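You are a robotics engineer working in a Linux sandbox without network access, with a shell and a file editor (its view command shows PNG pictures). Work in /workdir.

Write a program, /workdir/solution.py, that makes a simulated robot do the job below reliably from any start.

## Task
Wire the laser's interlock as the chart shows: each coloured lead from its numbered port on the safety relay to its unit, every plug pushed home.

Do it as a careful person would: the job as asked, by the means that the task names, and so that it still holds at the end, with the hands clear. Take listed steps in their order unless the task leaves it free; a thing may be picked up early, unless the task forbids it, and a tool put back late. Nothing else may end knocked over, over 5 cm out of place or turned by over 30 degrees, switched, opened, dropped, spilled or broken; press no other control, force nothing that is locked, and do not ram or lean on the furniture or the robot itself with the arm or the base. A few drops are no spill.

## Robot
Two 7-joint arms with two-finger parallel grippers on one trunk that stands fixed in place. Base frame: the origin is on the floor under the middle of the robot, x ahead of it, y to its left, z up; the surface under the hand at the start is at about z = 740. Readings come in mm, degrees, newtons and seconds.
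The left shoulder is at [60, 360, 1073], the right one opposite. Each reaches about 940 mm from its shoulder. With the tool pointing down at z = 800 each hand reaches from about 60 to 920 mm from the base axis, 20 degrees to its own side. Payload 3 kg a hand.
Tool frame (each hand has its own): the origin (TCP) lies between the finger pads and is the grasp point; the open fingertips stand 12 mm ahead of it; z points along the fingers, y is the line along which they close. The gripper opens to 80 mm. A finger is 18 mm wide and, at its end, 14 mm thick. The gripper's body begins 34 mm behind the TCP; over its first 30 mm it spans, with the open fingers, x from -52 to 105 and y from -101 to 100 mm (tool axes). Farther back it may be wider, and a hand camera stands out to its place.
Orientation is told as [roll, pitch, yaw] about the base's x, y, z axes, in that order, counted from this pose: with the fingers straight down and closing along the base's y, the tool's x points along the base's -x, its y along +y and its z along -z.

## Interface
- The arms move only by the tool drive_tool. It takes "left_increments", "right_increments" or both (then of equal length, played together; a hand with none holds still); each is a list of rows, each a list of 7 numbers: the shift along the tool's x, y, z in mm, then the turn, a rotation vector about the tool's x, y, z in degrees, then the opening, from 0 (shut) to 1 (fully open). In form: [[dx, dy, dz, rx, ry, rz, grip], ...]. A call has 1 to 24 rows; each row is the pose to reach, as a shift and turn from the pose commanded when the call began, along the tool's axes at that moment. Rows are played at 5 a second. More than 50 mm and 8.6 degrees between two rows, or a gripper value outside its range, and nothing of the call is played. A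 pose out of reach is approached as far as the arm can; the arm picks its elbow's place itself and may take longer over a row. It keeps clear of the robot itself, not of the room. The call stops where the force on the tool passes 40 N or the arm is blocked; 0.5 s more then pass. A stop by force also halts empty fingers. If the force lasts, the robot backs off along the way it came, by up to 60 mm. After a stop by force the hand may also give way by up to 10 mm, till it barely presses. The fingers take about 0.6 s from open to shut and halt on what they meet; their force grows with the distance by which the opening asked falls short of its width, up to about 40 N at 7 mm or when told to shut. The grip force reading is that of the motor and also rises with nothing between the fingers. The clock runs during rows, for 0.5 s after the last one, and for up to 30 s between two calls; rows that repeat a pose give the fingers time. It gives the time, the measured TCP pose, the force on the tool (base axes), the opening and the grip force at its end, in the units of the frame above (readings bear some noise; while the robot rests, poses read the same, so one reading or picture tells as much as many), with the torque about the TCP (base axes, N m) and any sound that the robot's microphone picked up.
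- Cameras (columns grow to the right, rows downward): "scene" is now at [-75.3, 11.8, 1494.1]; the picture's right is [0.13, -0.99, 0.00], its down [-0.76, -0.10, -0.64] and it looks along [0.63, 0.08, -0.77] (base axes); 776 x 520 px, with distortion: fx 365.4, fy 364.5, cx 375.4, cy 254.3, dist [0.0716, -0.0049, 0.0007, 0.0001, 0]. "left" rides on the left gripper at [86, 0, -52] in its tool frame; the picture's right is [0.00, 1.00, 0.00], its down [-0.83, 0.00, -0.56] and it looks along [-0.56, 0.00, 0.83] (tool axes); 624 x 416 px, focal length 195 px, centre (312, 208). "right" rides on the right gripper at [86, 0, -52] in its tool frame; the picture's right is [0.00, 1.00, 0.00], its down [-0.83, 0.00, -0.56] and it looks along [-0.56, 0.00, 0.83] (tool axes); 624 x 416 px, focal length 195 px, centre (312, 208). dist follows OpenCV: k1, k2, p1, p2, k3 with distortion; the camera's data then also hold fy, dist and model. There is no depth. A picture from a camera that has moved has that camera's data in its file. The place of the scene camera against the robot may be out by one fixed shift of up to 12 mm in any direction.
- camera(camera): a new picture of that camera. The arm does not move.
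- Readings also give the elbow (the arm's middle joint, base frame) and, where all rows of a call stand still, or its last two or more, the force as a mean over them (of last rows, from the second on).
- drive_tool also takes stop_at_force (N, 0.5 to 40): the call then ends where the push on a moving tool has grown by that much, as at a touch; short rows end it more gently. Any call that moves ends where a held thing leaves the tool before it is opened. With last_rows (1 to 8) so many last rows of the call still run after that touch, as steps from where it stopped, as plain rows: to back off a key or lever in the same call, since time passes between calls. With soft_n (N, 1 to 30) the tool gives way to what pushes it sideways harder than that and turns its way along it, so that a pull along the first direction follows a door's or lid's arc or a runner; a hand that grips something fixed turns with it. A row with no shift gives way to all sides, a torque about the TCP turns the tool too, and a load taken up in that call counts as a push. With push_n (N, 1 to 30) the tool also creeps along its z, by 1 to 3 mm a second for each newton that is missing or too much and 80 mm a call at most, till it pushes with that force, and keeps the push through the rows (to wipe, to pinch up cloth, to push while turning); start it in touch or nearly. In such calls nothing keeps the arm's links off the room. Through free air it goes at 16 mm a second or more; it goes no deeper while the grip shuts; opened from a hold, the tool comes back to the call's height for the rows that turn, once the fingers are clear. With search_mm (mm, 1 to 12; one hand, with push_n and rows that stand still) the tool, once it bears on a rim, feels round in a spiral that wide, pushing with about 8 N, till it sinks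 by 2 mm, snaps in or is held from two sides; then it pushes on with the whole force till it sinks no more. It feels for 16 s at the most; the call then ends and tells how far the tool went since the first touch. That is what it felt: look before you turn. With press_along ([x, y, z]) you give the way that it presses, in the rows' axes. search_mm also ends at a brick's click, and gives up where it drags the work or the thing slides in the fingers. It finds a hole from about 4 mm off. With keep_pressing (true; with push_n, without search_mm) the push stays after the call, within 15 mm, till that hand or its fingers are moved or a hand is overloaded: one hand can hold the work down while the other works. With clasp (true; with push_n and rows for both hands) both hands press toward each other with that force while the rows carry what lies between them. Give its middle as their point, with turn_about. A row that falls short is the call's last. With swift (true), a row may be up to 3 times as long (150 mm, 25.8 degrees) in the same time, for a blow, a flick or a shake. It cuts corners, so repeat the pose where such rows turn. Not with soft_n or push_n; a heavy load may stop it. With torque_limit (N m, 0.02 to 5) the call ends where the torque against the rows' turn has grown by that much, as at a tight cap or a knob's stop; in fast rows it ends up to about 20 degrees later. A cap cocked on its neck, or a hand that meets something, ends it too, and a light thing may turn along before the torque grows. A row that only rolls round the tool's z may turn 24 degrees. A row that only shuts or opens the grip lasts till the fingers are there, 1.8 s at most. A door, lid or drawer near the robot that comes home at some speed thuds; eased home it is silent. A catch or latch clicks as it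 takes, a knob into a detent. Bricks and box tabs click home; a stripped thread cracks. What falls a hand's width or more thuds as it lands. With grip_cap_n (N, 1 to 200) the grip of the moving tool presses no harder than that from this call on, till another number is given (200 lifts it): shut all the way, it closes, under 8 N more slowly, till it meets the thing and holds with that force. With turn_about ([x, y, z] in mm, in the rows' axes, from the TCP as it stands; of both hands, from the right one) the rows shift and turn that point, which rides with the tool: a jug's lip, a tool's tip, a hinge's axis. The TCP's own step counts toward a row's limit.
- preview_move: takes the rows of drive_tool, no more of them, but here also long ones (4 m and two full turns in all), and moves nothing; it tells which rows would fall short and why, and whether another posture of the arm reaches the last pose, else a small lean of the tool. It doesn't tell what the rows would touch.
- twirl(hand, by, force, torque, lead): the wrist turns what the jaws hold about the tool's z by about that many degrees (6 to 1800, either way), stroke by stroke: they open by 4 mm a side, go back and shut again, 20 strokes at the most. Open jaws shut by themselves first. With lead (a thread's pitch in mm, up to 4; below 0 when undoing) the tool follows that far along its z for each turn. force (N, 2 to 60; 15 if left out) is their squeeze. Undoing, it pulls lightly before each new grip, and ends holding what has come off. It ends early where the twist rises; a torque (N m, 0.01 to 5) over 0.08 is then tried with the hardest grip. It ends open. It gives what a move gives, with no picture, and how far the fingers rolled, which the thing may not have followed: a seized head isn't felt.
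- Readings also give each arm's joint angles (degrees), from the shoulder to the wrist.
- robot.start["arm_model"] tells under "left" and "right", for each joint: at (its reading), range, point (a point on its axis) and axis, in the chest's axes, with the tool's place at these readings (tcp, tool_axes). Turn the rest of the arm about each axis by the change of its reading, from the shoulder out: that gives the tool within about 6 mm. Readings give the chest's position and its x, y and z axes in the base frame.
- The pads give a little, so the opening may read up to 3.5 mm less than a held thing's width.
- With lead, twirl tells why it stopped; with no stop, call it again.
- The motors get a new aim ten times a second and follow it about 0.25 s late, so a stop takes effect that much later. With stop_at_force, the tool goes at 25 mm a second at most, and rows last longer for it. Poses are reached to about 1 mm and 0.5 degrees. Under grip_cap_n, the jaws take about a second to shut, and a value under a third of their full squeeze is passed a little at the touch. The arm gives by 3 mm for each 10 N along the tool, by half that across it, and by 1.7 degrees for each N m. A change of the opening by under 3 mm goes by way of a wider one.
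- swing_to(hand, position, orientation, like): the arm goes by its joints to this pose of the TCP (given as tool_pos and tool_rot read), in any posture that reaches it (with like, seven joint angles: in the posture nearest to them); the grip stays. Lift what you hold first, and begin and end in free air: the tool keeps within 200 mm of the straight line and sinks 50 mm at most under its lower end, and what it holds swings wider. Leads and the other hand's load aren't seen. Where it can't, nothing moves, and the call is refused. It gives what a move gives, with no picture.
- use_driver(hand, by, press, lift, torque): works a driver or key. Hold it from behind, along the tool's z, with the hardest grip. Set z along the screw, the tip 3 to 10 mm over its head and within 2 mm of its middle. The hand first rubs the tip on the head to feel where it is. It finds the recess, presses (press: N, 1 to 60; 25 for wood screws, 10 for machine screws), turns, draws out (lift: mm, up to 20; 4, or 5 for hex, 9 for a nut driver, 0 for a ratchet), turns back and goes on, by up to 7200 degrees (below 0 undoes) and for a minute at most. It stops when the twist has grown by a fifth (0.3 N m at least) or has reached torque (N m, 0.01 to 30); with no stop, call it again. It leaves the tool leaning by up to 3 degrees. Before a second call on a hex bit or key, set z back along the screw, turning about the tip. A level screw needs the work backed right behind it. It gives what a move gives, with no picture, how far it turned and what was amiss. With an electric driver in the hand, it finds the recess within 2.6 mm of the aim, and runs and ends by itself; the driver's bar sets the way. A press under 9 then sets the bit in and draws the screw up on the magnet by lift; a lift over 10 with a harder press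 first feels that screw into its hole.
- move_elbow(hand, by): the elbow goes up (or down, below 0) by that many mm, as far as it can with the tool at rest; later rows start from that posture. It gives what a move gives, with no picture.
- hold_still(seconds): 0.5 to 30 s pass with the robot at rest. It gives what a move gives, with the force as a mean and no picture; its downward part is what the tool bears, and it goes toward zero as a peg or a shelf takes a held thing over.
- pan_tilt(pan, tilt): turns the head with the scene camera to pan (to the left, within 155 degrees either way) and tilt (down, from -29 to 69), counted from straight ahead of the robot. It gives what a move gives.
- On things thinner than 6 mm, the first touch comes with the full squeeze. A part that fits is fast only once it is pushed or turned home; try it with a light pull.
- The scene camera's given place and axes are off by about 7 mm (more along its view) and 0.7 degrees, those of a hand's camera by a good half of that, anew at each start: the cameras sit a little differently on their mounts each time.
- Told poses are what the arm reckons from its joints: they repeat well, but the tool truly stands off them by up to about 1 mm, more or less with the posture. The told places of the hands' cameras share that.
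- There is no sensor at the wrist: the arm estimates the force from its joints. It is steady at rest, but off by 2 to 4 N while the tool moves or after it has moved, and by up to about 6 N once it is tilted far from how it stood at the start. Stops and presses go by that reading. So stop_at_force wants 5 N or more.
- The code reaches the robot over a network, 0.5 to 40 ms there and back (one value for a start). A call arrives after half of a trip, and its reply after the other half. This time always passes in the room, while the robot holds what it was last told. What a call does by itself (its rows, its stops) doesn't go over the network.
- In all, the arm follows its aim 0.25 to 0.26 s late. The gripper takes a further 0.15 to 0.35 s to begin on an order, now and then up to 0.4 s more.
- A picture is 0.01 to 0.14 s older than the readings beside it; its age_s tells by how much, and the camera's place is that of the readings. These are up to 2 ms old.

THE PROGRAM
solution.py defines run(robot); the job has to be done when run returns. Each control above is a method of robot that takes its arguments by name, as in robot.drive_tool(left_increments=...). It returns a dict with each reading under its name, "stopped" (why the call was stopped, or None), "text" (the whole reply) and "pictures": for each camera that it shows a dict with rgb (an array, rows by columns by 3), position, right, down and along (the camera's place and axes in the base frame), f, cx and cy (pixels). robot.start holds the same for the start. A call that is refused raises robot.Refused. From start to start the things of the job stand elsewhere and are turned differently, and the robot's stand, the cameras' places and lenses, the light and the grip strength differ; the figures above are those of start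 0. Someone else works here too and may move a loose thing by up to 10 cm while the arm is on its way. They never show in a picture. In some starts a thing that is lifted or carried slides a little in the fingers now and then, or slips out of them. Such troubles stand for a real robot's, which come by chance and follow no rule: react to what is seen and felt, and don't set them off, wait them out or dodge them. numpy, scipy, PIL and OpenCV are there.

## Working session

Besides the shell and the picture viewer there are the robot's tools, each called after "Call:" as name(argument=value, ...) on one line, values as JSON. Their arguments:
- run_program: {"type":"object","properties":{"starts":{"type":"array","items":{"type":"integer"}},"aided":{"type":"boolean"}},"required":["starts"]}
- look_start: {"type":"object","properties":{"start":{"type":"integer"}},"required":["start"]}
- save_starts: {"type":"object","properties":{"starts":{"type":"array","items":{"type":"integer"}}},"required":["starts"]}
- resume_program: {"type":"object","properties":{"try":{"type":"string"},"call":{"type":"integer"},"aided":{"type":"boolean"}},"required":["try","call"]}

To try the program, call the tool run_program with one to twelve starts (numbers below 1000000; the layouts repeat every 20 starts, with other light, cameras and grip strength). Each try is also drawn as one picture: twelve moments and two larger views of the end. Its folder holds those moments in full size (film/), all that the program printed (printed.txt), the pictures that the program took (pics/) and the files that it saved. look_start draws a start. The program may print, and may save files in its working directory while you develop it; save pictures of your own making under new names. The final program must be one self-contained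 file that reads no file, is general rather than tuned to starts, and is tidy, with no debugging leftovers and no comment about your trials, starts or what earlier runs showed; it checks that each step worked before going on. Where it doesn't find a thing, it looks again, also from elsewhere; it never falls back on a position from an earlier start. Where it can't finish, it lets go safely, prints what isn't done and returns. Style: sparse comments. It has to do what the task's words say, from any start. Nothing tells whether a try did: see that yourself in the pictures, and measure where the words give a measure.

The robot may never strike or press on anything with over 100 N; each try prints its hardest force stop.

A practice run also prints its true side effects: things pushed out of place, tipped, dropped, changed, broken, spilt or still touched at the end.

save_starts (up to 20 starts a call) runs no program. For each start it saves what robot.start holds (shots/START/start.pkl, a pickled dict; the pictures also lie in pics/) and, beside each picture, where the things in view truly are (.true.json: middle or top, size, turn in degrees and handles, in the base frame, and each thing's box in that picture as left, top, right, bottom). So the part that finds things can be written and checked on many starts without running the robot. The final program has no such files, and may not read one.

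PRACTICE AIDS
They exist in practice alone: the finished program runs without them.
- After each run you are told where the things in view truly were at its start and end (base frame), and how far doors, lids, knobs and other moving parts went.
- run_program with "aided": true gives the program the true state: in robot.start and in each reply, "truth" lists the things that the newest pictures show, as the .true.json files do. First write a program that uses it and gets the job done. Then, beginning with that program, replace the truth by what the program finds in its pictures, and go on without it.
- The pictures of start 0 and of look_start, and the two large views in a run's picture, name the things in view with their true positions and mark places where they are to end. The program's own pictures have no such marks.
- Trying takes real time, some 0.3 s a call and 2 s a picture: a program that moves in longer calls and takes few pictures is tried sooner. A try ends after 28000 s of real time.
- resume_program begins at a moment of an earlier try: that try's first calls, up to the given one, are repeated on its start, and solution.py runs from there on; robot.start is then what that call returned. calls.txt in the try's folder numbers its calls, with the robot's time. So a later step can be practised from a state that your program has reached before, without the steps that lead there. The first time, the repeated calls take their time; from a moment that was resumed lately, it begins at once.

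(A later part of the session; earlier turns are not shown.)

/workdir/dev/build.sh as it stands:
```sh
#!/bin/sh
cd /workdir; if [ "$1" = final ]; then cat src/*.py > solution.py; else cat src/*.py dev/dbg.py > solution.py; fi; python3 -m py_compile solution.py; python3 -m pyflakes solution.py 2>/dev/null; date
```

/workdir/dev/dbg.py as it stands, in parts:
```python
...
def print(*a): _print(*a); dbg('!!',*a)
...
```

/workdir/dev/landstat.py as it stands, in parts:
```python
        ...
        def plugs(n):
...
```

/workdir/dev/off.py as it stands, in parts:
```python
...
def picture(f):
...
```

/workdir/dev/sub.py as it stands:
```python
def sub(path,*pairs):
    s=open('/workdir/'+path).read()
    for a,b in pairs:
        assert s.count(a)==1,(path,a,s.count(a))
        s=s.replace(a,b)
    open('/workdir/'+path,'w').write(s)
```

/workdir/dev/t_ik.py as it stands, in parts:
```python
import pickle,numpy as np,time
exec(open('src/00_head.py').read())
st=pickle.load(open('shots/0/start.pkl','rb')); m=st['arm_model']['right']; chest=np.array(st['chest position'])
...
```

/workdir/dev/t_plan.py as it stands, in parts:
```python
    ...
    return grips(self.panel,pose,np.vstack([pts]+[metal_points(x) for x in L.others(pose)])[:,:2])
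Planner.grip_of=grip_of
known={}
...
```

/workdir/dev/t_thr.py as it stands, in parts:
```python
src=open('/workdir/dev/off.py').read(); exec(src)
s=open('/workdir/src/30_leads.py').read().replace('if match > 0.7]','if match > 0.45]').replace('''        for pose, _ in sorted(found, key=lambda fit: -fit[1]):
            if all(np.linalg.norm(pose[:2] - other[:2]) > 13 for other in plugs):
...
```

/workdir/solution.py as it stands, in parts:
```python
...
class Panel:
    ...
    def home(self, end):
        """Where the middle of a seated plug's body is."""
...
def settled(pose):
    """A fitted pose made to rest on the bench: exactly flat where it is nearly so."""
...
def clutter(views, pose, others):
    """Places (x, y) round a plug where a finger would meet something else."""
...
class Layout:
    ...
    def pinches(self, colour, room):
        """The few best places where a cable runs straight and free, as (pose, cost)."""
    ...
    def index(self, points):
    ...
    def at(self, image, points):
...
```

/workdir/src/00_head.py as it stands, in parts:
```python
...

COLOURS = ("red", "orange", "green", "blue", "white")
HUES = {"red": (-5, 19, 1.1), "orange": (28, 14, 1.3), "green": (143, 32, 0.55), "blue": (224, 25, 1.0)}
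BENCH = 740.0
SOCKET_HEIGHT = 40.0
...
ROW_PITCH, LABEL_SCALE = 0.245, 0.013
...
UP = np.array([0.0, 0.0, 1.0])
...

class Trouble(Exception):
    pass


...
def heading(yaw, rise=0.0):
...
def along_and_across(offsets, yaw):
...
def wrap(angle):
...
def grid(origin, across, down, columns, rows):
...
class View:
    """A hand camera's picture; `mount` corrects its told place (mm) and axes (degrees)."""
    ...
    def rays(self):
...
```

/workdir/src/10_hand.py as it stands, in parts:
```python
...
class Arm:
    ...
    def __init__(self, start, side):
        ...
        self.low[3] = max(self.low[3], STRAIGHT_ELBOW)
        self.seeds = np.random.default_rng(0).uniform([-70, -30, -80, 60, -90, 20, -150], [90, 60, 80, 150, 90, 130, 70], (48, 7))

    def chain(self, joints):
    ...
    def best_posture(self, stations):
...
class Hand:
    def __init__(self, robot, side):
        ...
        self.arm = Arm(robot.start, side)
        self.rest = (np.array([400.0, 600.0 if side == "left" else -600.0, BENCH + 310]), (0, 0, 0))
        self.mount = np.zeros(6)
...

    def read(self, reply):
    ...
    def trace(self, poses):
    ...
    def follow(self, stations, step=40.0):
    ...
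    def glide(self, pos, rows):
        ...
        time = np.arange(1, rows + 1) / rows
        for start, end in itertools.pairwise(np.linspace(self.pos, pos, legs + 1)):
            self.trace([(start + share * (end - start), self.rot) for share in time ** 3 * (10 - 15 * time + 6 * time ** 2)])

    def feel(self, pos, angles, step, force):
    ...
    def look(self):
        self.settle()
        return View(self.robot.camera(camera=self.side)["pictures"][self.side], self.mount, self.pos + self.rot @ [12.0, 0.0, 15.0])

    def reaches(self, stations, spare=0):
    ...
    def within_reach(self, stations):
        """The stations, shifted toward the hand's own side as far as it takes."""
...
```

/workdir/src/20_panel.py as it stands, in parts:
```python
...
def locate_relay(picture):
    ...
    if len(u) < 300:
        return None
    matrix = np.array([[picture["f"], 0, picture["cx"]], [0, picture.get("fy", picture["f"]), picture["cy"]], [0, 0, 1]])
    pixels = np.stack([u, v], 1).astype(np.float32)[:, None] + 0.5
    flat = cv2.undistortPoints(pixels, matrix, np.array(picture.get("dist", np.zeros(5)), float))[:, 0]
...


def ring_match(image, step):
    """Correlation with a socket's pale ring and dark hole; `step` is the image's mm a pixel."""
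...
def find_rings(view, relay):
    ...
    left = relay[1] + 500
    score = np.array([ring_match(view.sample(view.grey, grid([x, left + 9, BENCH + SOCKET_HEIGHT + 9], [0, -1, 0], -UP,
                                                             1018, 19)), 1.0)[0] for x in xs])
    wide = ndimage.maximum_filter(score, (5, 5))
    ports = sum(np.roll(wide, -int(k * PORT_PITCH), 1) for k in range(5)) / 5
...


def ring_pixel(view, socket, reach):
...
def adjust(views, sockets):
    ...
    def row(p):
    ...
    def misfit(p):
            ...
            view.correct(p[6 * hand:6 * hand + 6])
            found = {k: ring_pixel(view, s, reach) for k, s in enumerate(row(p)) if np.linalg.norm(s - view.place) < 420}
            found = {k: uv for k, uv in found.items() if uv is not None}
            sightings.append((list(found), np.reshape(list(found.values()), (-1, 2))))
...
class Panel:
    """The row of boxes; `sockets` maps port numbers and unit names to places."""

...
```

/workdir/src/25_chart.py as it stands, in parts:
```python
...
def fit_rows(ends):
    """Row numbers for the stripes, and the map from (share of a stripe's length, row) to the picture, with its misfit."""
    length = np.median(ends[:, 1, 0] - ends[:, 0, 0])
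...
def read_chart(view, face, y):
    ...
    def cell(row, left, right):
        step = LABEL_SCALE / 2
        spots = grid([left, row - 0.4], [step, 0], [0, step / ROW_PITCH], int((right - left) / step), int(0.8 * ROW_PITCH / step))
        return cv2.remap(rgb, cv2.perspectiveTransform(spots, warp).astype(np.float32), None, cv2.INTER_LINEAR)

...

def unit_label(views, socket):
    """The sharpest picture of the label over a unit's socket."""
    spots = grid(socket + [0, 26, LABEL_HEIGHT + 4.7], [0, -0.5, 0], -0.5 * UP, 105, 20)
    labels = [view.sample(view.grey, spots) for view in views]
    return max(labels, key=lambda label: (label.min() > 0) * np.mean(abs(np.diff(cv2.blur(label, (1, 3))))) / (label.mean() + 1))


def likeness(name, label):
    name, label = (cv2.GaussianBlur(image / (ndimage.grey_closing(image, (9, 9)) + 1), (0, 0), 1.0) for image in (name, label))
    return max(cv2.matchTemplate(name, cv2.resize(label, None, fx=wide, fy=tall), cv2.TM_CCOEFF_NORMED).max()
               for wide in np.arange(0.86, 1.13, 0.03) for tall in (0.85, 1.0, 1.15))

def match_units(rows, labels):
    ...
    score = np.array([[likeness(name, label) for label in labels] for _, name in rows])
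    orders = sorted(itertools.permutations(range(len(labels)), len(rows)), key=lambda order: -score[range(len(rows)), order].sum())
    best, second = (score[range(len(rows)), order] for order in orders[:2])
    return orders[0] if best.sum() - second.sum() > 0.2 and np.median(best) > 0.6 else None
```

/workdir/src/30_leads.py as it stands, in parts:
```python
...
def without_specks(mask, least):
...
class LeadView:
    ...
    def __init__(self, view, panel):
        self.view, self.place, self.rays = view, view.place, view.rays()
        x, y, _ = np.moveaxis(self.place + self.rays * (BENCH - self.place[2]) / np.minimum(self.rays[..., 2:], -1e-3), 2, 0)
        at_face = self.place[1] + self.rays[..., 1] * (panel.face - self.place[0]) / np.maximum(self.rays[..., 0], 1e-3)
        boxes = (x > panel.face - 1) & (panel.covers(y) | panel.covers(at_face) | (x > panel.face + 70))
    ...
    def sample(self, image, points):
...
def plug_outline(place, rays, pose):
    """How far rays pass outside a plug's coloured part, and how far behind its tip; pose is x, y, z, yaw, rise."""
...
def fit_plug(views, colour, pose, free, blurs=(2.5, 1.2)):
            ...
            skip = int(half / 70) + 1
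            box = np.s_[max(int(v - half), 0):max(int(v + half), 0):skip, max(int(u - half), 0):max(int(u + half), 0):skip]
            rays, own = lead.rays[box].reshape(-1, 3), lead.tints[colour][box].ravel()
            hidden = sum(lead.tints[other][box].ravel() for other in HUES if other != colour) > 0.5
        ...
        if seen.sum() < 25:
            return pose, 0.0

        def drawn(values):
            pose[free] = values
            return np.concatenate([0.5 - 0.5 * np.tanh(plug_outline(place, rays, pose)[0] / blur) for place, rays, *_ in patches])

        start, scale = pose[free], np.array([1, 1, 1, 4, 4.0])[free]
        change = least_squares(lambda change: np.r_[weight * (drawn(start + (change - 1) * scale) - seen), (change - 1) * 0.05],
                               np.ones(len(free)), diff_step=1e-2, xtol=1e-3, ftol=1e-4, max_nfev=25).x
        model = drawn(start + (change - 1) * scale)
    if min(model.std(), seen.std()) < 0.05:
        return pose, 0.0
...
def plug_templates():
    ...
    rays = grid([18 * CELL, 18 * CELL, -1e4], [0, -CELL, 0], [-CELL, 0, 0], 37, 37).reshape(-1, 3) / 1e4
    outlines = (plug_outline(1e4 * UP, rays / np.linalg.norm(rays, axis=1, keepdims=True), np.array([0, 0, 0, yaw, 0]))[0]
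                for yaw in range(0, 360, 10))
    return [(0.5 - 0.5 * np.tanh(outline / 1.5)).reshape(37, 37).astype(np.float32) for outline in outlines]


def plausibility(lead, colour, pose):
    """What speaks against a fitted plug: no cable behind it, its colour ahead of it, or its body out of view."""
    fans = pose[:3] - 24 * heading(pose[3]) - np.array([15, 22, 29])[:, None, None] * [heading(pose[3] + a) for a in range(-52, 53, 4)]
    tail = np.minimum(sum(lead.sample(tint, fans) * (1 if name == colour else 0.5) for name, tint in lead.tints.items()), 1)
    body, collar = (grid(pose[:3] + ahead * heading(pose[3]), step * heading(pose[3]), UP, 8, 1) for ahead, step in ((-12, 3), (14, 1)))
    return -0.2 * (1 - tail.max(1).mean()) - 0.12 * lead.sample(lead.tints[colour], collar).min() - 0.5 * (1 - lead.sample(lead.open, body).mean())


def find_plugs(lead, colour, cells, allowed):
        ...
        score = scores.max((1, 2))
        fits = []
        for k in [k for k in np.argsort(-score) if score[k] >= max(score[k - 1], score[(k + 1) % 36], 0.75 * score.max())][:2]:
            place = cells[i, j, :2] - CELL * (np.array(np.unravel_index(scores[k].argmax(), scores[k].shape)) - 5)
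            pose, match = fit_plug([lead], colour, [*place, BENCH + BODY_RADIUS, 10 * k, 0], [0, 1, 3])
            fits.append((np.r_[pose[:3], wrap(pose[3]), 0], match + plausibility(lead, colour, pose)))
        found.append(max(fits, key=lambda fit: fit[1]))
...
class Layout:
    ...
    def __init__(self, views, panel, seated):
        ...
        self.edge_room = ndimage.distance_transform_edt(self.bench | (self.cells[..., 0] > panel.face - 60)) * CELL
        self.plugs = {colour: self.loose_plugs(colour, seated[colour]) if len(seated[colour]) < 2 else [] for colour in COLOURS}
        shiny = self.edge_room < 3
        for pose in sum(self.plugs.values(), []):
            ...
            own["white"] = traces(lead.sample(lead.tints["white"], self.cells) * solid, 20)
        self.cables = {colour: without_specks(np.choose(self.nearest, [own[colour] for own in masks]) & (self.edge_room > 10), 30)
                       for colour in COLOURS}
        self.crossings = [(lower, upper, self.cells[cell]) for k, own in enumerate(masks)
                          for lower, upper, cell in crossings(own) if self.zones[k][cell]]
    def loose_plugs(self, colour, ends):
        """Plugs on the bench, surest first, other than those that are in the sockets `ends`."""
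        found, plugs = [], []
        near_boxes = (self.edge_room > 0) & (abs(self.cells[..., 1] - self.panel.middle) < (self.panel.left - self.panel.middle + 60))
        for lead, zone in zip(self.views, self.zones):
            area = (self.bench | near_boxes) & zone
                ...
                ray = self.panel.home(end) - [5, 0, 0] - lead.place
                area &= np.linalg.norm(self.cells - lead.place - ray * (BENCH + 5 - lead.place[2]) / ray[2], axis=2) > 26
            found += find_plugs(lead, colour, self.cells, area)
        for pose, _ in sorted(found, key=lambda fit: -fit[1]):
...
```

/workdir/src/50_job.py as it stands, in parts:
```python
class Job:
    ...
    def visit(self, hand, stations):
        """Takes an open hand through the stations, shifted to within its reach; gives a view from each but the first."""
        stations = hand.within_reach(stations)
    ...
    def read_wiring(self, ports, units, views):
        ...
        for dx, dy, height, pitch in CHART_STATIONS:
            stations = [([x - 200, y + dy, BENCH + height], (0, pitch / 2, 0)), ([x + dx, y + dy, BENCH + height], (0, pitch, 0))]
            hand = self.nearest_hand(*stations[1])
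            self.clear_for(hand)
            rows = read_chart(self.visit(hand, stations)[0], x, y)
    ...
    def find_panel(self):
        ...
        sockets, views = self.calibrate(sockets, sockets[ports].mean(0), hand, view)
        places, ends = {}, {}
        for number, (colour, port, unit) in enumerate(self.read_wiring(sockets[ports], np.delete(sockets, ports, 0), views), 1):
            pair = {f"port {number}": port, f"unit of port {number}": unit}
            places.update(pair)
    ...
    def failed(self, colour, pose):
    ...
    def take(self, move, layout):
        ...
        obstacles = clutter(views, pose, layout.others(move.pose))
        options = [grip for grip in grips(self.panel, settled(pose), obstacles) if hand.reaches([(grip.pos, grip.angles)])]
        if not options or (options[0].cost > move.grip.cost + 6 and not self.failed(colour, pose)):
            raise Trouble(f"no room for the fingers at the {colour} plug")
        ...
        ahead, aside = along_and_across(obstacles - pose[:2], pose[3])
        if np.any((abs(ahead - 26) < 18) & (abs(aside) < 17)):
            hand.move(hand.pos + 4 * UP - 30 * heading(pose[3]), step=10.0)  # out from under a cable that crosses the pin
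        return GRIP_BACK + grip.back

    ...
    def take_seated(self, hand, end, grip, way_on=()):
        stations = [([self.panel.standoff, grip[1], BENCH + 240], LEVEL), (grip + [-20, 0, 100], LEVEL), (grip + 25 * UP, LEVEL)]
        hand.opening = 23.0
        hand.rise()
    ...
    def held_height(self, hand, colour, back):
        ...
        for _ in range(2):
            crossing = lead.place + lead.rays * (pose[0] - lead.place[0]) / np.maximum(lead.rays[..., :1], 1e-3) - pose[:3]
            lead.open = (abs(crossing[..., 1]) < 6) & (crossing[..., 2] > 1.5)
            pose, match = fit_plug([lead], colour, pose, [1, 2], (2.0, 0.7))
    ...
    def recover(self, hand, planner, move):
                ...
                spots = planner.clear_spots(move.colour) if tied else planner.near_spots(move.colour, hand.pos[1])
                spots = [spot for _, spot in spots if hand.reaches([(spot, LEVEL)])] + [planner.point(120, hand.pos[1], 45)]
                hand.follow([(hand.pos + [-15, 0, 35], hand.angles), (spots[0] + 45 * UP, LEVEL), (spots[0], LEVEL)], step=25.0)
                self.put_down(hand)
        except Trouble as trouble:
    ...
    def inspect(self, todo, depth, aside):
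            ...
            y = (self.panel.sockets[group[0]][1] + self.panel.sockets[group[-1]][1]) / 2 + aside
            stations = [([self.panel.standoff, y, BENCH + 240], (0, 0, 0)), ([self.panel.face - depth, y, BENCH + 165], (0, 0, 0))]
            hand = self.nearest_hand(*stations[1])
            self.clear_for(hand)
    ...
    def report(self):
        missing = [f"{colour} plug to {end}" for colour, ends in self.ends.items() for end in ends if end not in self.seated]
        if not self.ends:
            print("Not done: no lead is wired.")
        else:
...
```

```bash
cd /workdir; cp -r src tmp/src_before; python3 - <<'E'
exec(open('dev/sub.py').read())
sub('src/10_hand.py',
("""        self.seeds = np.random.default_rng(0).uniform([-70, -30, -80, 60, -90, 20, -150], [90, 60, 80, 150, 90, 130, 70], (48, 7))
""","""        self.seeds = np.random.default_rng(0).uniform(*USUAL_JOINTS, (48, 7))
"""),
("""        for start, end in itertools.pairwise(np.linspace(self.pos, pos, legs + 1)):
            self.trace([(start + share * (end - start), self.rot) for share in time ** 3 * (10 - 15 * time + 6 * time ** 2)])
""","""        shares = time ** 3 * (10 - 15 * time + 6 * time ** 2)
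        for start, end in itertools.pairwise(np.linspace(self.pos, pos, legs + 1)):
            self.trace([(start + share * (end - start), self.rot) for share in shares])
"""),
("""        return View(self.robot.camera(camera=self.side)["pictures"][self.side], self.mount, self.pos + self.rot @ [12.0, 0.0, 15.0])
""","""        picture = self.robot.camera(camera=self.side)["pictures"][self.side]
        return View(picture, self.mount, self.pos + self.rot @ [12.0, 0.0, 15.0])
"""))
sub('src/20_panel.py',
("""    matrix = np.array([[picture["f"], 0, picture["cx"]], [0, picture.get("fy", picture["f"]), picture["cy"]], [0, 0, 1]])
""","""    fx, fy = picture["f"], picture.get("fy", picture["f"])
    matrix = np.array([[fx, 0, picture["cx"]], [0, fy, picture["cy"]], [0, 0, 1]])
"""),
("""            found = {k: ring_pixel(view, s, reach) for k, s in enumerate(row(p)) if np.linalg.norm(s - view.place) < 420}
""","""            found = {k: ring_pixel(view, socket, reach) for k, socket in enumerate(row(p))
                     if np.linalg.norm(socket - view.place) < 420}
"""),
("""    score = np.array([ring_match(view.sample(view.grey, grid([x, left + 9, BENCH + SOCKET_HEIGHT + 9], [0, -1, 0], -UP,
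                                                             1018, 19)), 1.0)[0] for x in xs])
""","""    strips = (grid([x, left + 9, BENCH + SOCKET_HEIGHT + 9], [0, -1, 0], -UP, 1018, 19) for x in xs)
    score = np.array([ring_match(view.sample(view.grey, strip), 1.0)[0] for strip in strips])
"""),
('''"""The row of boxes; `sockets` maps port numbers and unit names to places."""''','''"""The row of boxes; `sockets` maps each socket's name to its place."""'''))
sub('src/25_chart.py',
('"""Row numbers for the stripes, and the map from (share of a stripe\'s length, row) to the picture, with its misfit."""',
 '"""The misfit, the stripes\' row numbers, and the map from (share of a stripe\'s length, row) to the picture."""'),
("""        spots = grid([left, row - 0.4], [step, 0], [0, step / ROW_PITCH], int((right - left) / step), int(0.8 * ROW_PITCH / step))
""","""        size = int((right - left) / step), int(0.8 * ROW_PITCH / step)
        spots = grid([left, row - 0.4], [step, 0], [0, step / ROW_PITCH], *size)
"""),
("""def unit_label(views, socket):""","""def sharpness(label):
    return (label.min() > 0) * np.mean(abs(np.diff(cv2.blur(label, (1, 3))))) / (label.mean() + 1)


def unit_label(views, socket):"""),
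("""    labels = [view.sample(view.grey, spots) for view in views]
    return max(labels, key=lambda label: (label.min() > 0) * np.mean(abs(np.diff(cv2.blur(label, (1, 3))))) / (label.mean() + 1))
""","""    return max((view.sample(view.grey, spots) for view in views), key=sharpness)
"""),
("""    name, label = (cv2.GaussianBlur(image / (ndimage.grey_closing(image, (9, 9)) + 1), (0, 0), 1.0) for image in (name, label))
""","""    name, label = (cv2.GaussianBlur(image / (ndimage.grey_closing(image, (9, 9)) + 1), (0, 0), 1.0)
                   for image in (name, label))
"""),
("""    orders = sorted(itertools.permutations(range(len(labels)), len(rows)), key=lambda order: -score[range(len(rows)), order].sum())
""","""    orders = sorted(itertools.permutations(range(len(labels)), len(rows)),
                    key=lambda order: -score[range(len(rows)), order].sum())
"""))
sub('src/30_leads.py',
("""        x, y, _ = np.moveaxis(self.place + self.rays * (BENCH - self.place[2]) / np.minimum(self.rays[..., 2:], -1e-3), 2, 0)
""","""        on_bench = self.place + self.rays * (BENCH - self.place[2]) / np.minimum(self.rays[..., 2:], -1e-3)
        x, y = on_bench[..., 0], on_bench[..., 1]
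"""),
("""            box = np.s_[max(int(v - half), 0):max(int(v + half), 0):skip, max(int(u - half), 0):max(int(u + half), 0):skip]
""","""            box = tuple(slice(max(int(middle - half), 0), max(int(middle + half), 0), skip) for middle in (v, u))
"""),
("""            return np.concatenate([0.5 - 0.5 * np.tanh(plug_outline(place, rays, pose)[0] / blur) for place, rays, *_ in patches])

        start, scale = pose[free], np.array([1, 1, 1, 4, 4.0])[free]
        change = least_squares(lambda change: np.r_[weight * (drawn(start + (change - 1) * scale) - seen), (change - 1) * 0.05],
                               np.ones(len(free)), diff_step=1e-2, xtol=1e-3, ftol=1e-4, max_nfev=25).x
        model = drawn(start + (change - 1) * scale)
""","""            outlines = np.concatenate([plug_outline(place, rays, pose)[0] for place, rays, *_ in patches])
            return 0.5 - 0.5 * np.tanh(outlines / blur)

        fit = least_squares(lambda change: np.r_[weight * (drawn(change) - seen), (change - 1) * 0.05],
                            np.ones(len(free)), diff_step=1e-2, xtol=1e-3, ftol=1e-4, max_nfev=25)
        model = drawn(fit.x)
"""),
("""            return pose, 0.0

        def drawn(values):
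            pose[free] = values
""","""            return pose, 0.0
        start, scale = pose[free], np.array([1, 1, 1, 4, 4.0])[free]

        def drawn(change):
            pose[free] = start + (change - 1) * scale
"""),
("""    outlines = (plug_outline(1e4 * UP, rays / np.linalg.norm(rays, axis=1, keepdims=True), np.array([0, 0, 0, yaw, 0]))[0]
                for yaw in range(0, 360, 10))
""","""    rays /= np.linalg.norm(rays, axis=1, keepdims=True)
    outlines = (plug_outline(1e4 * UP, rays, np.array([0, 0, 0, yaw, 0]))[0] for yaw in range(0, 360, 10))
"""),
("""    fans = pose[:3] - 24 * heading(pose[3]) - np.array([15, 22, 29])[:, None, None] * [heading(pose[3] + a) for a in range(-52, 53, 4)]
    tail = np.minimum(sum(lead.sample(tint, fans) * (1 if name == colour else 0.5) for name, tint in lead.tints.items()), 1)
    body, collar = (grid(pose[:3] + ahead * heading(pose[3]), step * heading(pose[3]), UP, 8, 1) for ahead, step in ((-12, 3), (14, 1)))
    return -0.2 * (1 - tail.max(1).mean()) - 0.12 * lead.sample(lead.tints[colour], collar).min() - 0.5 * (1 - lead.sample(lead.open, body).mean())
""","""    ahead, fan = heading(pose[3]), [heading(pose[3] + turn) for turn in range(-52, 53, 4)]
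    arcs = pose[:3] - 24 * ahead - np.array([15, 22, 29])[:, None, None] * fan
    cable = sum(lead.sample(tint, arcs) * (1 if name == colour else 0.5) for name, tint in lead.tints.items())
    collar = lead.sample(lead.tints[colour], grid(pose[:3] + 14 * ahead, ahead, UP, 8, 1))
    in_view = lead.sample(lead.open, grid(pose[:3] - 12 * ahead, 3 * ahead, UP, 8, 1))
    return 0.2 * (1 - np.minimum(cable, 1).max(1).mean()) + 0.12 * collar.min() + 0.5 * (1 - in_view.mean())
"""),
("def plausibility(lead, colour, pose):","def doubt(lead, colour, pose):"),
("match + plausibility(lead, colour, pose)","match - doubt(lead, colour, pose)"),
("""        fits = []
        for k in [k for k in np.argsort(-score) if score[k] >= max(score[k - 1], score[(k + 1) % 36], 0.75 * score.max())][:2]:
""","""        turns = [k for k in np.argsort(-score) if score[k] >= max(score[k - 1], score[k - 35], 0.75 * score.max())]
        fits = []
        for k in turns[:2]:
"""),
("""        self.plugs = {colour: self.loose_plugs(colour, seated[colour]) if len(seated[colour]) < 2 else [] for colour in COLOURS}
""","""        self.plugs = {colour: self.loose_plugs(colour, ends) if len(ends) < 2 else []
                      for colour, ends in seated.items()}
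"""),
("""        self.cables = {colour: without_specks(np.choose(self.nearest, [own[colour] for own in masks]) & (self.edge_room > 10), 30)
                       for colour in COLOURS}
""","""        inland = self.edge_room > 10
        self.cables = {colour: without_specks(np.choose(self.nearest, [own[colour] for own in masks]) & inland, 30)
                       for colour in COLOURS}
"""),
("""        near_boxes = (self.edge_room > 0) & (abs(self.cells[..., 1] - self.panel.middle) < (self.panel.left - self.panel.middle + 60))
""","""        y = self.cells[..., 1]
        near_boxes = (self.edge_room > 0) & (y > self.panel.right - 60) & (y < self.panel.left + 60)
"""),
("""                area &= np.linalg.norm(self.cells - lead.place - ray * (BENCH + 5 - lead.place[2]) / ray[2], axis=2) > 26
""","""                behind = lead.place + ray * (BENCH + 5 - lead.place[2]) / ray[2]
                area &= np.linalg.norm(self.cells - behind, axis=2) > 26
"""))
E
awk 'length>120 {print FILENAME":"FNR": "$0}' src/*.py | cut -c1-60
```

```text
src/40_plan.py:32:     return [ready, *([] if move.source el
src/40_plan.py:33:             (last + ([27, 0, 0] if move.s
src/40_plan.py:46:         self.over = {colour: {upper for l
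src/40_plan.py:48:         self.legs = {colour: tuple(self.l
src/40_plan.py:73:         hands = self.hands_at(depth, pose
src/40_plan.py:77:         return Leg(side, y, True, self.ha
src/40_plan.py:82:             not self.open[other] and self
src/40_plan.py:93:         free = {colour: own for colour, o
src/40_plan.py:105:                         and self.workabl
src/40_plan.py:116:             apart = min(np.linalg.norm(p
src/40_plan.py:137:                 Stage(self.point(depth, 
src/40_plan.py:169:             if other is not pose and in_
src/40_plan.py:176:             cost = wired + 1 + awkward +
src/40_plan.py:182:         base = self.burden(colour, pose)
src/40_plan.py:186:             room = self.layout.at(apart,
src/40_plan.py:189:             helps = self.parks_needed({*
src/40_plan.py:195:                     yield (cost + max(30
src/40_plan.py:200:         return min(self.layout.at(self.r
src/40_plan.py:204:         anchor, goal = (self.panel.socke
src/40_plan.py:214:         spots = [(max(30 - self.spot_roo
src/40_plan.py:226:             by_yaw = {grip.angles[2]: gr
src/40_plan.py:230:             ways = self.second_moves(col
src/40_plan.py:231:             for (cost, y, route, end), g
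src/40_plan.py:241:         for cost, y, route, end in [*sel
src/40_plan.py:253:                 route = [Stage(grip.pos 
src/40_plan.py:254:                          Stage(self.poin
src/50_job.py:15:         """Takes an open hand through the 
src/50_job.py:64:             stations = [([x - 200, y + dy,
src/50_job.py:80:         for number, (colour, port, unit) i
src/50_job.py:118:         options = [grip for grip in grips
src/50_job.py:139:             hand.move(hand.pos + 4 * UP -
src/50_job.py:153:         stations = [([self.panel.standoff
src/50_job.py:191:             crossing = lead.place + lead.
src/50_job.py:252:                 spots = [spot for _, spot
src/50_job.py:253:                 hand.follow([(hand.pos + 
src/50_job.py:286:             stations = [([self.panel.stan
src/50_job.py:360:         missing = [f"{colour} plug to {en
```

```bash
cd /workdir; cat > src/40_plan.py <<'E'


Grip = namedtuple("Grip", "cost pos angles opening back")
Leg = namedtuple("Leg", "side y near hands")
Stage = namedtuple("Stage", "pos angles step rows", defaults=(LEVEL, 27.0, 0))
Move = namedtuple("Move", "colour hand pose grip route socket source")


def grips(panel, pose, obstacles):
    """Ways to take a plug between the fingers, best first."""
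    found = []
    for turn, back, opening in itertools.product((0, 10, -10, 20, -20, 30, -30), (1.5, 5.0, 9.0), (26.0, 21.0)):
        yaw, wide = wrap(pose[3] + turn), opening + 0.45 * abs(turn)
        pos = pose[:3] - back * heading(pose[3], pose[4]) + GRIP_HEIGHT * UP
        ahead, aside = along_and_across(obstacles - pos[:2], yaw)
        room = np.max([abs(ahead - 1.5) - 9.5, 6 - abs(aside), abs(aside) - wide / 2 - 14], 0).min(initial=9.0)
        gap = panel.gap(pos, yaw)
        if gap > 3 and abs(yaw) < 160:
            cost = abs(turn) / 12 + (back - 1.5) / 5 + 0.7 * (opening < 26) + max(10 - gap, 0) / 5
            cost += max(6 - room, 0) / 2 + (9 - room) * (room < 0.5)
            found.append(Grip(cost, pos, (0.0, GRIP_PITCH, yaw), wide, back))
    return sorted(found, key=lambda grip: grip.cost)


def stations_of(panel, move):
    """The way of a move: ready, two looks, over the plug, the grip, the route, and off again."""
    x, y = min(move.pose[0] + 45, panel.face - 65), move.pose[1]
    looks = move.hand.within_reach([(np.array([x, y + side, BENCH + 125]), DOWNWARD) for side in (45, -45)])
    ready = (np.array([panel.standoff, looks[0][0][1] - 45, BENCH + 240]), DOWNWARD)
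    grip = [(move.grip.pos + height * UP, move.grip.angles) for height in (60, 0)]
    last, angles = move.route[-1][:2]
    finish = [(last + ([27, 0, 0] if move.socket else [0, 0, -28]), angles),
              ([last[0] - 25, last[1], SAFE_HEIGHT], angles)]
    return [ready, *([] if move.source else looks), *grip, *(stage[:2] for stage in move.route), *finish]


class Planner:
    """Chooses the next plug to move, the hand for it and its way. A side is 1 for left and -1 for right."""

    def __init__(self, job, layout):
        self.job, self.layout, self.panel = job, layout, job.panel
        self.open = {colour: [end for end in ends if end not in job.seated] for colour, ends in job.ends.items()}
        self.grips, self.reach = {}, {}
        self.rooms = {colour: layout.room(set(COLOURS) - {colour}) for colour in COLOURS if self.open[colour]}
        self.spans = {colour: (self.panel.sockets[right][1] - 30, self.panel.sockets[left][1] + 30)
                      for colour, (left, right) in job.ends.items()}
        self.over = {colour: {upper for lower, upper, _ in layout.crossings if lower == colour}
                     for colour in self.rooms}
        self.servers = {end: self.hands_at(15, socket[1]) for end, socket in self.panel.sockets.items()}
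        legs = {colour: [self.leg(colour, pose) for pose in layout.plugs[colour] if not self.shut_in(colour, pose)]
                for colour, ends in self.open.items() if len(ends) == 2}
        self.legs = {colour: own for colour, own in legs.items() if own}
        self.parks = self.parks_needed(self.legs, None, 2)

    def point(self, depth, y, height):
        return np.array([self.panel.face - depth, y, BENCH + height])

    def hands_at(self, depth, y, yaw=0):
        if (depth, y, yaw) not in self.reach:
            stations = [(self.point(depth, y, 16), (0, GRIP_PITCH, yaw)), (self.point(85, y, HOIST_HEIGHT), LEVEL)]
            self.reach[depth, y, yaw] = {hand for hand in self.job.hands if hand.reaches(stations)}
        return self.reach[depth, y, yaw]

    def grips_of(self, colour, pose):
        if tuple(pose) not in self.grips:
            lead = self.layout.views[self.layout.at(self.layout.nearest, pose)]
            self.grips[tuple(pose)] = grips(self.panel, pose, clutter([lead], pose, self.layout.others(pose)))
        return self.grips[tuple(pose)]

    def starters(self, colour, side):
        """The hands that can seat a lead's first plug when the rest of the lead lies to that side."""
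        end = self.job.ends[colour][side > 0]
        return self.servers[end] & self.hands_at(85, self.panel.sockets[end][1] + 40 * side)

    def far_end(self, colour, pose):
        """Where the rest of a plug's lead lies, and on which side of the plug."""
        rest = [other[:3] for other in self.layout.plugs[colour] if other is not pose]
        cable = self.layout.cells[self.layout.cables[colour]]
        far = rest[0] if rest else cable.mean(0) if len(cable) else pose[:3]
        return far, 1 if (far - pose[:3]) @ heading(pose[3] + 90) > 0 else -1

    def leg(self, colour, pose):
        depth = self.panel.face - pose[0]
        free = any(grip.cost < 8 for grip in self.grips_of(colour, pose))
        hands = self.hands_at(depth, pose[1], pose[3]) if free else set()
        return Leg(self.far_end(colour, pose)[1], pose[1], depth < LOOP_DEPTH, hands)

    def parked_legs(self, y, side):
        far = y + 145 * side
        return [Leg(side, y, True, self.hands_at(105, y)), Leg(-side, far, True, self.hands_at(170, far))]

    def shut_in(self, colour, pose):
        """Whether a plug lies within the loop of a wired lead that passes over its cable."""
        loops = [self.spans[other] for other in self.over[colour] if not self.open[other]]
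        return self.panel.face - pose[0] < LOOP_DEPTH and any(low < pose[1] < high for low, high in loops)

    def beneath(self, colour):
        return {other for other in self.over[colour] if self.open[other] and colour not in self.over[other]}

    def after_wiring(self, legs, colour):
        low, high = self.spans[colour]
        return {other: [leg for leg in own if not (leg.near and low < leg.y < high)]
                for other, own in legs.items() if other != colour}

    def after_parking(self, legs, colour):
        """The states that come of laying a lead beside all the others."""
        taken = [leg.y for other in legs if other != colour for leg in legs[other]]
        spots = max([self.panel.left - 90] + taken) + 135, min([self.panel.right + 90] + taken) - 135
        for leg, middle in itertools.product(legs[colour], spots):
            y = round(middle) - 72 * leg.side
            land_y = y + 100 * leg.side
            on_bench = self.leeway(land_y, leg.side) > 40 and self.leeway(y, 0)
            if on_bench and leg.hands & self.hands_at(105, y) & self.hands_at(85, land_y):
                yield {**legs, colour: self.parked_legs(y, leg.side)}

    def workable(self, legs, unmoved, parks):
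        """Whether the loose leads can be wired top first, each by a plug in the open, with so many laid aside."""
        if not all(legs.values()):
            return False
        free = [colour for colour in legs if colour not in unmoved or not self.beneath(colour) & unmoved]
        for colour in free:
            can_start = any(leg.hands & self.starters(colour, leg.side) for leg in legs[colour])
            if can_start and self.workable(self.after_wiring(legs, colour), unmoved - {colour}, parks):
                return True
        for colour in free if parks else ():
            if any(self.workable(state, unmoved - {colour}, parks - 1) for state in self.after_parking(legs, colour)):
                return True
        return not legs

    def parks_needed(self, legs, moved, most):
        if not all(legs.values()):
            return most + 2
        unmoved = set(self.legs) - {moved}
        return next((parks for parks in range(most + 1) if self.workable(legs, unmoved, parks)), most + 1)

    def burden(self, colour, pose):
        """The risk that lifting a plug takes along the leads that lie on its cable; it is worst close to the plug."""
        cost = 0.0
        for other in self.over[colour]:
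            places = [place for *pair, place in self.layout.crossings if pair == [colour, other]]
            apart = np.linalg.norm(places - pose[:3], axis=1).min()
            cost += 1 + (150 / max(apart, 70)) ** 2 if self.open[other] else (55 / max(apart, 40)) ** 2
        return UNDER * (cost + 1.5 * self.shut_in(colour, pose))

    def lift(self, grip, y):
        back = np.array([min(grip.pos[0], self.panel.face - 100), y, BENCH + 88])
        return [Stage(grip.pos + 25 * UP, grip.angles), Stage(back)]

    def hoisting_place(self, hand, far):
        return hand.within_reach([(self.point(95, far[1], HOIST_HEIGHT), LEVEL)])[0][0][1]

    def hoist(self, lift_y, depth, land_y, y):
        """Lifts the whole lead clear and lays its far plug down, briskly so that it cannot whirl."""
        rows = int(np.clip(8 + abs(land_y - lift_y) / 22, 10, 24))
        return [Stage(self.point(95, lift_y, HOIST_HEIGHT - 100)),
                Stage(self.point(95, lift_y, HOIST_HEIGHT), rows=12),
                Stage(self.point(depth, land_y, HOIST_HEIGHT), rows=rows),
                Stage(self.point(depth + 55, land_y, HOIST_HEIGHT - 135), step=49.5),
                Stage(self.point(90, y, 90), step=30.0)]

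    def approach(self, end):
        socket = self.panel.sockets[end]
        return [Stage(socket + [-72, 0, 45]), Stage(socket + [-56, 0, GRIP_HEIGHT])]

    def leeway(self, land_y, side):
        """How much bench is left beyond the place where a far plug is to land."""
        return self.layout.at(self.layout.edge_room, self.point(140, land_y + 100 * side, 0))

    def landing_cost(self, colour, depth, land_y, side):
        plug = self.point(depth + 83, land_y + 28 * side, 0) + np.arange(-35, 36, 7)[:, None] * heading(30 * side)
        room = np.minimum(self.layout.at(self.rooms[colour], plug), self.layout.at(self.layout.edge_room, plug))
        return max(45 - room.min(), 0) / 12 + max(24 - room[:7].min(), 0) / 4 + (depth - LANDINGS[0]) / 35

    def spot_room(self, colour, depth, y):
        area = grid(self.point(depth - 35, y + 10, 0), [0, -10, 0], [-10, 0, 0], 3, 7)
        to_leads, to_edge = (self.layout.at(room, area).min() for room in (self.rooms[colour], self.layout.edge_room))
        return min(to_leads, to_edge - 20)

    def clear_spots(self, colour):
        """Places, best first, to lay down the loose plug of a lead whose other plug is seated."""
        seated, goal = sorted(self.job.ends[colour], key=self.open[colour].count)
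        anchor, spots = self.panel.sockets[seated][1], []
        for depth, y in itertools.product(range(105, 200, 15), anchor + np.arange(-220, 221, 20)):
            room = self.spot_room(colour, depth, y)
            if 110 < np.hypot(depth - 25, y - anchor) < 250 and room > 0:
                stuck = not self.hands_at(depth, y) & self.servers[goal]
                cost = max(30 - room, 0) / 6 + abs(y - self.panel.sockets[goal][1]) / 200 + 2 * PARK * stuck
                spots.append((cost, depth, y))
        return [(cost, self.point(depth, y, 45)) for cost, depth, y in sorted(spots)]

    def near_spots(self, colour, y):
        spots = []
        for depth, aside in itertools.product((105, 125, 145), range(-40, 41, 20)):
            room = self.spot_room(colour, depth, y + aside)
            spots.append((max(30 - room, 0) / 6 + (depth + abs(aside)) / 40, depth, y + aside))
        return [(cost, self.point(depth, y, 45)) for cost, depth, y in sorted(spots)]

    def lies_ready(self, colour, pose, y, side, end):
        """Whether a plug can stay where it is, bound for `end`, while its mate goes to the socket at y."""
        in_place = 70 < side * (pose[1] - y) < 220 and 70 < self.panel.face - pose[0] < 200 and abs(pose[3]) < 50
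        return (in_place and self.leg(colour, pose).hands & self.servers[end]
                and any(grip.cost < 1 for grip in self.grips_of(colour, pose)))

    def first_moves(self, hand, colour, pose, far, side):
        """Ways to seat a lead's first plug, as (cost, y to lift toward, route, socket)."""
        second, first = self.job.ends[colour][::side]
        y = self.panel.sockets[first][1]
        left = self.after_wiring(self.legs, colour)
        covered = sum(len(self.legs[other]) - len(own) for other, own in left.items())
        base = self.burden(colour, pose) + COVER * covered + PARK * self.parks_needed(left, colour, 2)
        for other in self.layout.plugs[colour] if len(self.open[colour]) == 2 else ():
            if other is not pose and abs(pose[1] - y) < 130 and self.lies_ready(colour, other, y, side, second):
                yield base, (pose[1] + y) / 2, self.approach(first), first
        lift_y = self.hoisting_place(hand, far)
        base += 1 + abs(lift_y - far[1]) / 80
        for (offset, awkward), depth in itertools.product(LANDING_OFFSETS.items(), LANDINGS):
            land_y = y + side * offset
            stuck = not self.hands_at(depth + 83, land_y + 28 * side, 30 * side) & self.servers[second]
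            cost = base + awkward + self.landing_cost(colour, depth, land_y, side) + PARK * stuck
            yield cost, pose[1], self.hoist(lift_y, depth, land_y, y) + self.approach(first), first

    def parking_moves(self, hand, colour, pose, far, side):
        """Ways to lay a whole lead aside."""
        lift_y = self.hoisting_place(hand, far)
        base = self.burden(colour, pose) + PARK * (self.parks + self.job.parks[colour] / 2)
        base += 1 + abs(lift_y - far[1]) / 80
        apart = self.layout.room(other for other in COLOURS if other != colour and self.open[other])
        for y in round(self.panel.middle) + np.arange(-760, 761, 20):
            land_y = y + 100 * side
            area = grid(self.point(70, y - 15 * side, 0), [0, 10 * side, 0], [-10, 0, 0], 20, 15)
            room, leeway = self.layout.at(apart, area).min(), self.leeway(land_y, side)
            if room < 15 or not leeway or abs(y - pose[1]) < 30 or hand not in self.hands_at(105, y):
                continue
            parked = {**self.legs, colour: self.parked_legs(y, side)}
            useless = self.parks_needed(parked, colour, self.parks - 1) >= self.parks
            cost = base + 3.5 * PARK * useless + abs(y - pose[1]) / 400
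            cost += max(55 - room, 0) / 20 + max(75 - leeway, 0) / 6
            for depth, down in itertools.product(LANDINGS, (95, 165)):
                room = self.spot_room(colour, down, y)
                if room > 12:
                    extra = max(30 - room, 0) / 6 + 3 * (down > 100) + self.landing_cost(colour, depth, land_y, side)
                    route = self.hoist(lift_y, depth, land_y, y) + [Stage(self.point(down, y, 45))]
                    yield cost + extra, pose[1], route, None

    def loose_lead_moves(self, hand, colour, pose, far, side):
        yield from self.first_moves(hand, colour, pose, far, side)
        yield from self.parking_moves(hand, colour, pose, far, side)

    def second_moves(self, colour, pose):
        end = self.open[colour][0]
        yield -FINISH, 0.7 * pose[1] + 0.3 * self.panel.sockets[end][1], self.approach(end), end
        for cost, spot in self.clear_spots(colour)[:40]:
            yield PARK * (2 + self.job.parks[colour]) - FINISH + cost, spot[1], [Stage(spot)], None

    def by_loose_plug(self, hand, colour):
        for pose in self.layout.plugs[colour]:
            reached = [grip for grip in self.grips_of(colour, pose) if hand.reaches([(grip.pos, grip.angles)])]
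            if not reached:
                continue
            best_for_yaw = {grip.angles[2]: grip for grip in reached[::-1]}
            choices = sorted(best_for_yaw.values(), key=lambda grip: grip.cost)[:3]
            if len(self.open[colour]) == 1:
                ways = self.second_moves(colour, pose)
            else:
                ways = self.loose_lead_moves(hand, colour, pose, *self.far_end(colour, pose))
            for (cost, y, route, end), grip in itertools.product(ways, choices):
                cost += grip.cost + 5 * self.job.failed(colour, pose) ** 2
                yield cost, Move(colour, hand, pose, grip, self.lift(grip, y) + route, end, None)

    def by_seated_plug(self, hand, colour):
        """Ways to draw a lead's one seated plug and lay the lead anew."""
        side = 1 if self.job.ends[colour][0] in self.open[colour] else -1
        source = self.job.ends[colour][side > 0]
        if hand not in self.servers[source]:
            return
        pose, grip = np.r_[self.panel.home(source), 0, 0], Grip(0.0, self.panel.grip(source), LEVEL, 23.0, 1.5)
        for cost, y, route, end in self.loose_lead_moves(hand, colour, pose, self.far_end(colour, pose)[0], side):
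            yield cost - FINISH + 2 * DETOUR, Move(colour, hand, pose, grip, self.lift(grip, y) + route, end, source)

    def by_cable(self, hand, colour):
        """Ways to pinch a loose lead's cable, lift it and lay it out with its plugs toward the boxes."""
        free = np.minimum(self.rooms[colour], self.layout.edge_room)
        spots = [(self.layout.at(free, grid(self.point(80, y + 80, 0), [0, -10, 0], [-10, 0, 0], 17, 14)).min(), y)
                 for y in round(self.panel.middle) + np.arange(-600, 601, 40) if hand in self.hands_at(105, y)]
        for pose, rank in self.layout.pinches(colour, self.rooms[colour]):
            grip = Grip(0.0, pose[:3] + 10 * UP, (0, 0, pose[3]), 26.0, 0.0)
            across = (0, 0, np.copysign(90, pose[3]))
            for room, y in spots if self.panel.gap(grip.pos, pose[3]) > 30 else ():
                route = [Stage(grip.pos + 25 * UP, grip.angles),
                         Stage(np.array([*pose[:2], BENCH + HOIST_HEIGHT]), across),
                         Stage(self.point(105, y, HOIST_HEIGHT), across, rows=24),
                         Stage(self.point(125, y, 230), across, 45.0),
                         Stage(self.point(235, y, 45), across, 45.0)]
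                cost = 4 * DETOUR + rank + max(50 - room, 0) / 5 + abs(y - pose[1]) / 300 + self.burden(colour, pose)
                yield cost + 5 * self.job.failed(colour, pose), Move(colour, hand, pose, grip, route, None, CABLE)

    def options(self):
        for colour, hand in itertools.product(self.rooms, self.job.hands):
            yield from self.by_loose_plug(hand, colour)
            detours = self.job.detours[colour]
            if detours < 3:
                others = self.by_seated_plug if len(self.open[colour]) == 1 else self.by_cable
                yield from ((cost + DETOUR * detours, move) for cost, move in others(hand, colour))

    def best(self):
        """The cheapest move, the strain on the arm included; None if there is none."""
        least, best, tried = np.inf, None, Counter()
        for cost, move in sorted(self.options(), key=lambda option: option[0]):
            if cost + 1.0 > least or tried.total() > (20 if best else 200):
                break
            kind = (move.hand, *move.pose, move.socket)
            if tried[kind] >= 12 or not move.hand.reaches(stage[:2] for stage in move.route[::-1]):
                continue
            stations = stations_of(self.panel, move)
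            if move.hand.reaches(stations):
                tried[kind] += 1
                total = cost + move.hand.arm.best_posture(stations)[0] / 3
                if total < least:
                    least, best = total, move
        return best
E
python3 - <<'E'
exec(open('dev/sub.py').read())
sub('src/50_job.py',
('"""Takes an open hand through the stations, shifted to within its reach; gives a view from each but the first."""','"""Takes an open hand through the stations, or as near as it reaches; gives a view from all but the first."""'),
("""            stations = [([x - 200, y + dy, BENCH + height], (0, pitch / 2, 0)), ([x + dx, y + dy, BENCH + height], (0, pitch, 0))]
""","""            stations = [([x - 200, y + dy, BENCH + height], (0, pitch / 2, 0)),
                        ([x + dx, y + dy, BENCH + height], (0, pitch, 0))]
"""),
("""        places, ends = {}, {}
        for number, (colour, port, unit) in enumerate(self.read_wiring(sockets[ports], np.delete(sockets, ports, 0), views), 1):
""","""        wiring = self.read_wiring(sockets[ports], np.delete(sockets, ports, 0), views)
        places, ends = {}, {}
        for number, (colour, port, unit) in enumerate(wiring, 1):
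"""),
("""        options = [grip for grip in grips(self.panel, settled(pose), obstacles) if hand.reaches([(grip.pos, grip.angles)])]
""","""        options = grips(self.panel, settled(pose), obstacles)
        options = [grip for grip in options if hand.reaches([(grip.pos, grip.angles)])]
"""),
("""        if np.any((abs(ahead - 26) < 18) & (abs(aside) < 17)):
            hand.move(hand.pos + 4 * UP - 30 * heading(pose[3]), step=10.0)  # out from under a cable that crosses the pin
""","""        pin_under_cable = np.any((abs(ahead - 26) < 18) & (abs(aside) < 17))
        if pin_under_cable:
            hand.move(hand.pos + 4 * UP - 30 * heading(pose[3]), step=10.0)
"""),
("""        stations = [([self.panel.standoff, grip[1], BENCH + 240], LEVEL), (grip + [-20, 0, 100], LEVEL), (grip + 25 * UP, LEVEL)]
""","""        places = [self.panel.standoff, grip[1], BENCH + 240], grip + [-20, 0, 100], grip + 25 * UP
        stations = [(place, LEVEL) for place in places]
"""),
("""            crossing = lead.place + lead.rays * (pose[0] - lead.place[0]) / np.maximum(lead.rays[..., :1], 1e-3) - pose[:3]
""","""            offset = lead.place - pose[:3]
            crossing = offset - lead.rays * offset[0] / np.maximum(lead.rays[..., :1], 1e-3)
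"""),
("""                spots = [spot for _, spot in spots if hand.reaches([(spot, LEVEL)])] + [planner.point(120, hand.pos[1], 45)]
                hand.follow([(hand.pos + [-15, 0, 35], hand.angles), (spots[0] + 45 * UP, LEVEL), (spots[0], LEVEL)], step=25.0)
""","""                below = planner.point(120, hand.pos[1], 45)
                spot = next((spot for _, spot in spots if hand.reaches([(spot, LEVEL)])), below)
                hand.follow([(hand.pos + [-15, 0, 35], hand.angles), (spot + 45 * UP, LEVEL), (spot, LEVEL)], step=25.0)
"""),
("""            stations = [([self.panel.standoff, y, BENCH + 240], (0, 0, 0)), ([self.panel.face - depth, y, BENCH + 165], (0, 0, 0))]
""","""            stations = [([self.panel.standoff, y, BENCH + 240], DOWNWARD),
                        ([self.panel.face - depth, y, BENCH + 165], DOWNWARD)]
"""),
("""        missing = [f"{colour} plug to {end}" for colour, ends in self.ends.items() for end in ends if end not in self.seated]
""","""        missing = [f"{colour} plug to {end}" for colour, ends in self.ends.items()
                   for end in ends if end not in self.seated]
"""))
sub('src/10_hand.py',("BENCH + 310]), (0, 0, 0))","BENCH + 310]), DOWNWARD)"))
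s=open('src/00_head.py').read()
a=s.index('COLOURS = ('); b=s.index('\n\nclass Trouble')
s=s[:a]+'''# The parts, in mm. A plug's steps are (from, to, radius), counted from its tip; hues are (middle, spread, strength).
COLOURS = ("red", "orange", "green", "blue", "white")
HUES = {"red": (-5, 19, 1.1), "orange": (28, 14, 1.3), "green": (143, 32, 0.55), "blue": (224, 25, 1.0)}
BENCH = 740.0
SOCKET_HEIGHT, PORT_PITCH, LABEL_HEIGHT = 40.0, 37.0, 24.0
ROW_PITCH, LABEL_SCALE = 0.245, 0.013
BODY_RADIUS, GRIP_BACK = 7.3, 33.5
PLUG_STEPS = ((24.2, 42.5, BODY_RADIUS), (42.0, 44.5, 6.3), (44.0, 46.5, 5.1), (46.0, 60.0, 3.7))
SEATED_DEPTH, COLLAR_SHOWN = 12.0, 11.0
DOUBTFUL, PROUD = 1.5, 2.6
LOOP_DEPTH = 190.0

# The robot.
UP = np.array([0.0, 0.0, 1.0])
TOOL_DOWN = np.diag([-1.0, 1.0, -1.0])
USUAL_JOINTS = ((-70, -30, -80, 60, -90, 20, -150), (90, 60, 80, 150, 90, 130, 70))
STRAIGHT_ELBOW, FULL_STRETCH = 27.0, 708.0
HAND_OUTLINE = np.array([(ahead, side * left) for side in (1, -1) for ahead, left in
                         ((33, 0), (33, 30), (15, 66), (-3, 103), (-36, 103), (-70, 103), (-120, 20))])
GRIP_PITCH, GRIP_HEIGHT = -25.0, 9.0
DOWNWARD, LEVEL = (0.0, 0.0, 0.0), (0.0, GRIP_PITCH, 0.0)
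PLUG_GAP, CABLE_GAP = 13.7, 4.2
SAFE_HEIGHT = BENCH + 210

# Where the hands look from, relative to the relay and the row of boxes.
CALIBRATION = ((-200, 0, 260, (0, 0, 0)), (-110, 0, 180, (0, 0, 0)), (-80, -70, 120, (0, -25, 35)),
               (-70, 0, 130, (0, -45, 0)), (-80, 70, 120, (0, -25, -35)))
CHART_STATIONS = ((-10, -40, 350, -38), (-35, -40, 290, -45), (10, 70, 400, -30), (10, -150, 400, -30))
SURVEYS = ((290, 105, 205, 12), (230, 60, 260, 8), (400, 140, 200, 12))
CELL, GLINT_WEIGHT = 1.5, 0.35

# Moves and their costs. A depth is a distance from the boxes' face toward the robot.
HOIST_HEIGHT = 445.0
LANDINGS = (50, 85)
LANDING_OFFSETS = {100: 0.0, 80: 0.4, 120: 0.4, 140: 0.8, 60: 1.5, 40: 5.0, 20: 12.0}
PARK, UNDER, COVER, FINISH, DETOUR = 6.0, 8.0, 1.5, 40.0, 15.0
CABLE = "cable"
MOST_STEPS = 36
'''+s[b:]
open('src/00_head.py','w').write(s)
E
sed -i 's/Planner.grip_of=/Planner.grips_of=/' dev/t_plan.py
dev/build.sh final; awk 'length>120 {print FILENAME":"FNR": "$0}' src/*.py
cat > dev/lint.py <<'E'
import ast,builtins,collections,symtable,re
src=open('/workdir/solution.py').read(); t=ast.parse(src)
loads=collections.Counter(n.id for n in ast.walk(t) if isinstance(n,ast.Name) and isinstance(n.ctx,ast.Load))
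attrs=collections.Counter(n.attr for n in ast.walk(t) if isinstance(n,ast.Attribute) and isinstance(n.ctx,ast.Load))
top=symtable.symtable(src,'s','exec'); G={s.get_name() for s in top.get_symbols() if s.is_assigned() or s.is_imported() or s.is_namespace()}
print('unused globals',[g for g in G if not loads[g]])
def walk(tb):
    for s in tb.get_symbols():
        if s.is_global() and s.get_name() not in G and not hasattr(builtins,s.get_name()): print('undefined',s.get_name(),tb.get_name())
    for c in tb.get_children(): walk(c)
walk(top)
for c in t.body:
    if isinstance(c,ast.ClassDef):
        for f in c.body:
            if isinstance(f,ast.FunctionDef) and not attrs[f.name] and f.name[:2]!='__': print('unused method',c.name,f.name)
print('unused attrs',{n.attr for n in ast.walk(t) if isinstance(n,ast.Attribute) and isinstance(n.ctx,ast.Store) and not attrs[n.attr]})
for f in ast.walk(t):
    if isinstance(f,ast.FunctionDef):
        used={n.id for n in ast.walk(f) if isinstance(n,ast.Name) and isinstance(n.ctx,ast.Load)}
        un={n.id for n in ast.walk(f) if isinstance(n,ast.Name) and isinstance(n.ctx,ast.Store)}|{a.arg for a in f.args.args}
        if un-used-{'_','self'}: print('unused local',f.name,un-used-{'_','self'})
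E
python3 dev/lint.py; cp tmp/p1.txt tmp/p1o.txt; cp tmp/p2.txt tmp/p2o.txt; (timeout 500 python3 dev/t_plan.py 0 1 2 3 4 5 6 7 8 9 > tmp/p1.txt & timeout 500 python3 dev/t_plan.py 10 11 12 13 14 15 16 17 18 19 > tmp/p2.txt; wait); diff <(cat tmp/p1.txt tmp/p2.txt | sed 's/ [0-9]*s$//') <(cat tmp/p1o.txt tmp/p2o.txt| sed 's/ [0-9]*s$//') && echo same plans
```

```text
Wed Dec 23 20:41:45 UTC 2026
unused globals ['run']
unused attrs {'force'}
unused local grips_of {'colour'}
same plans
```

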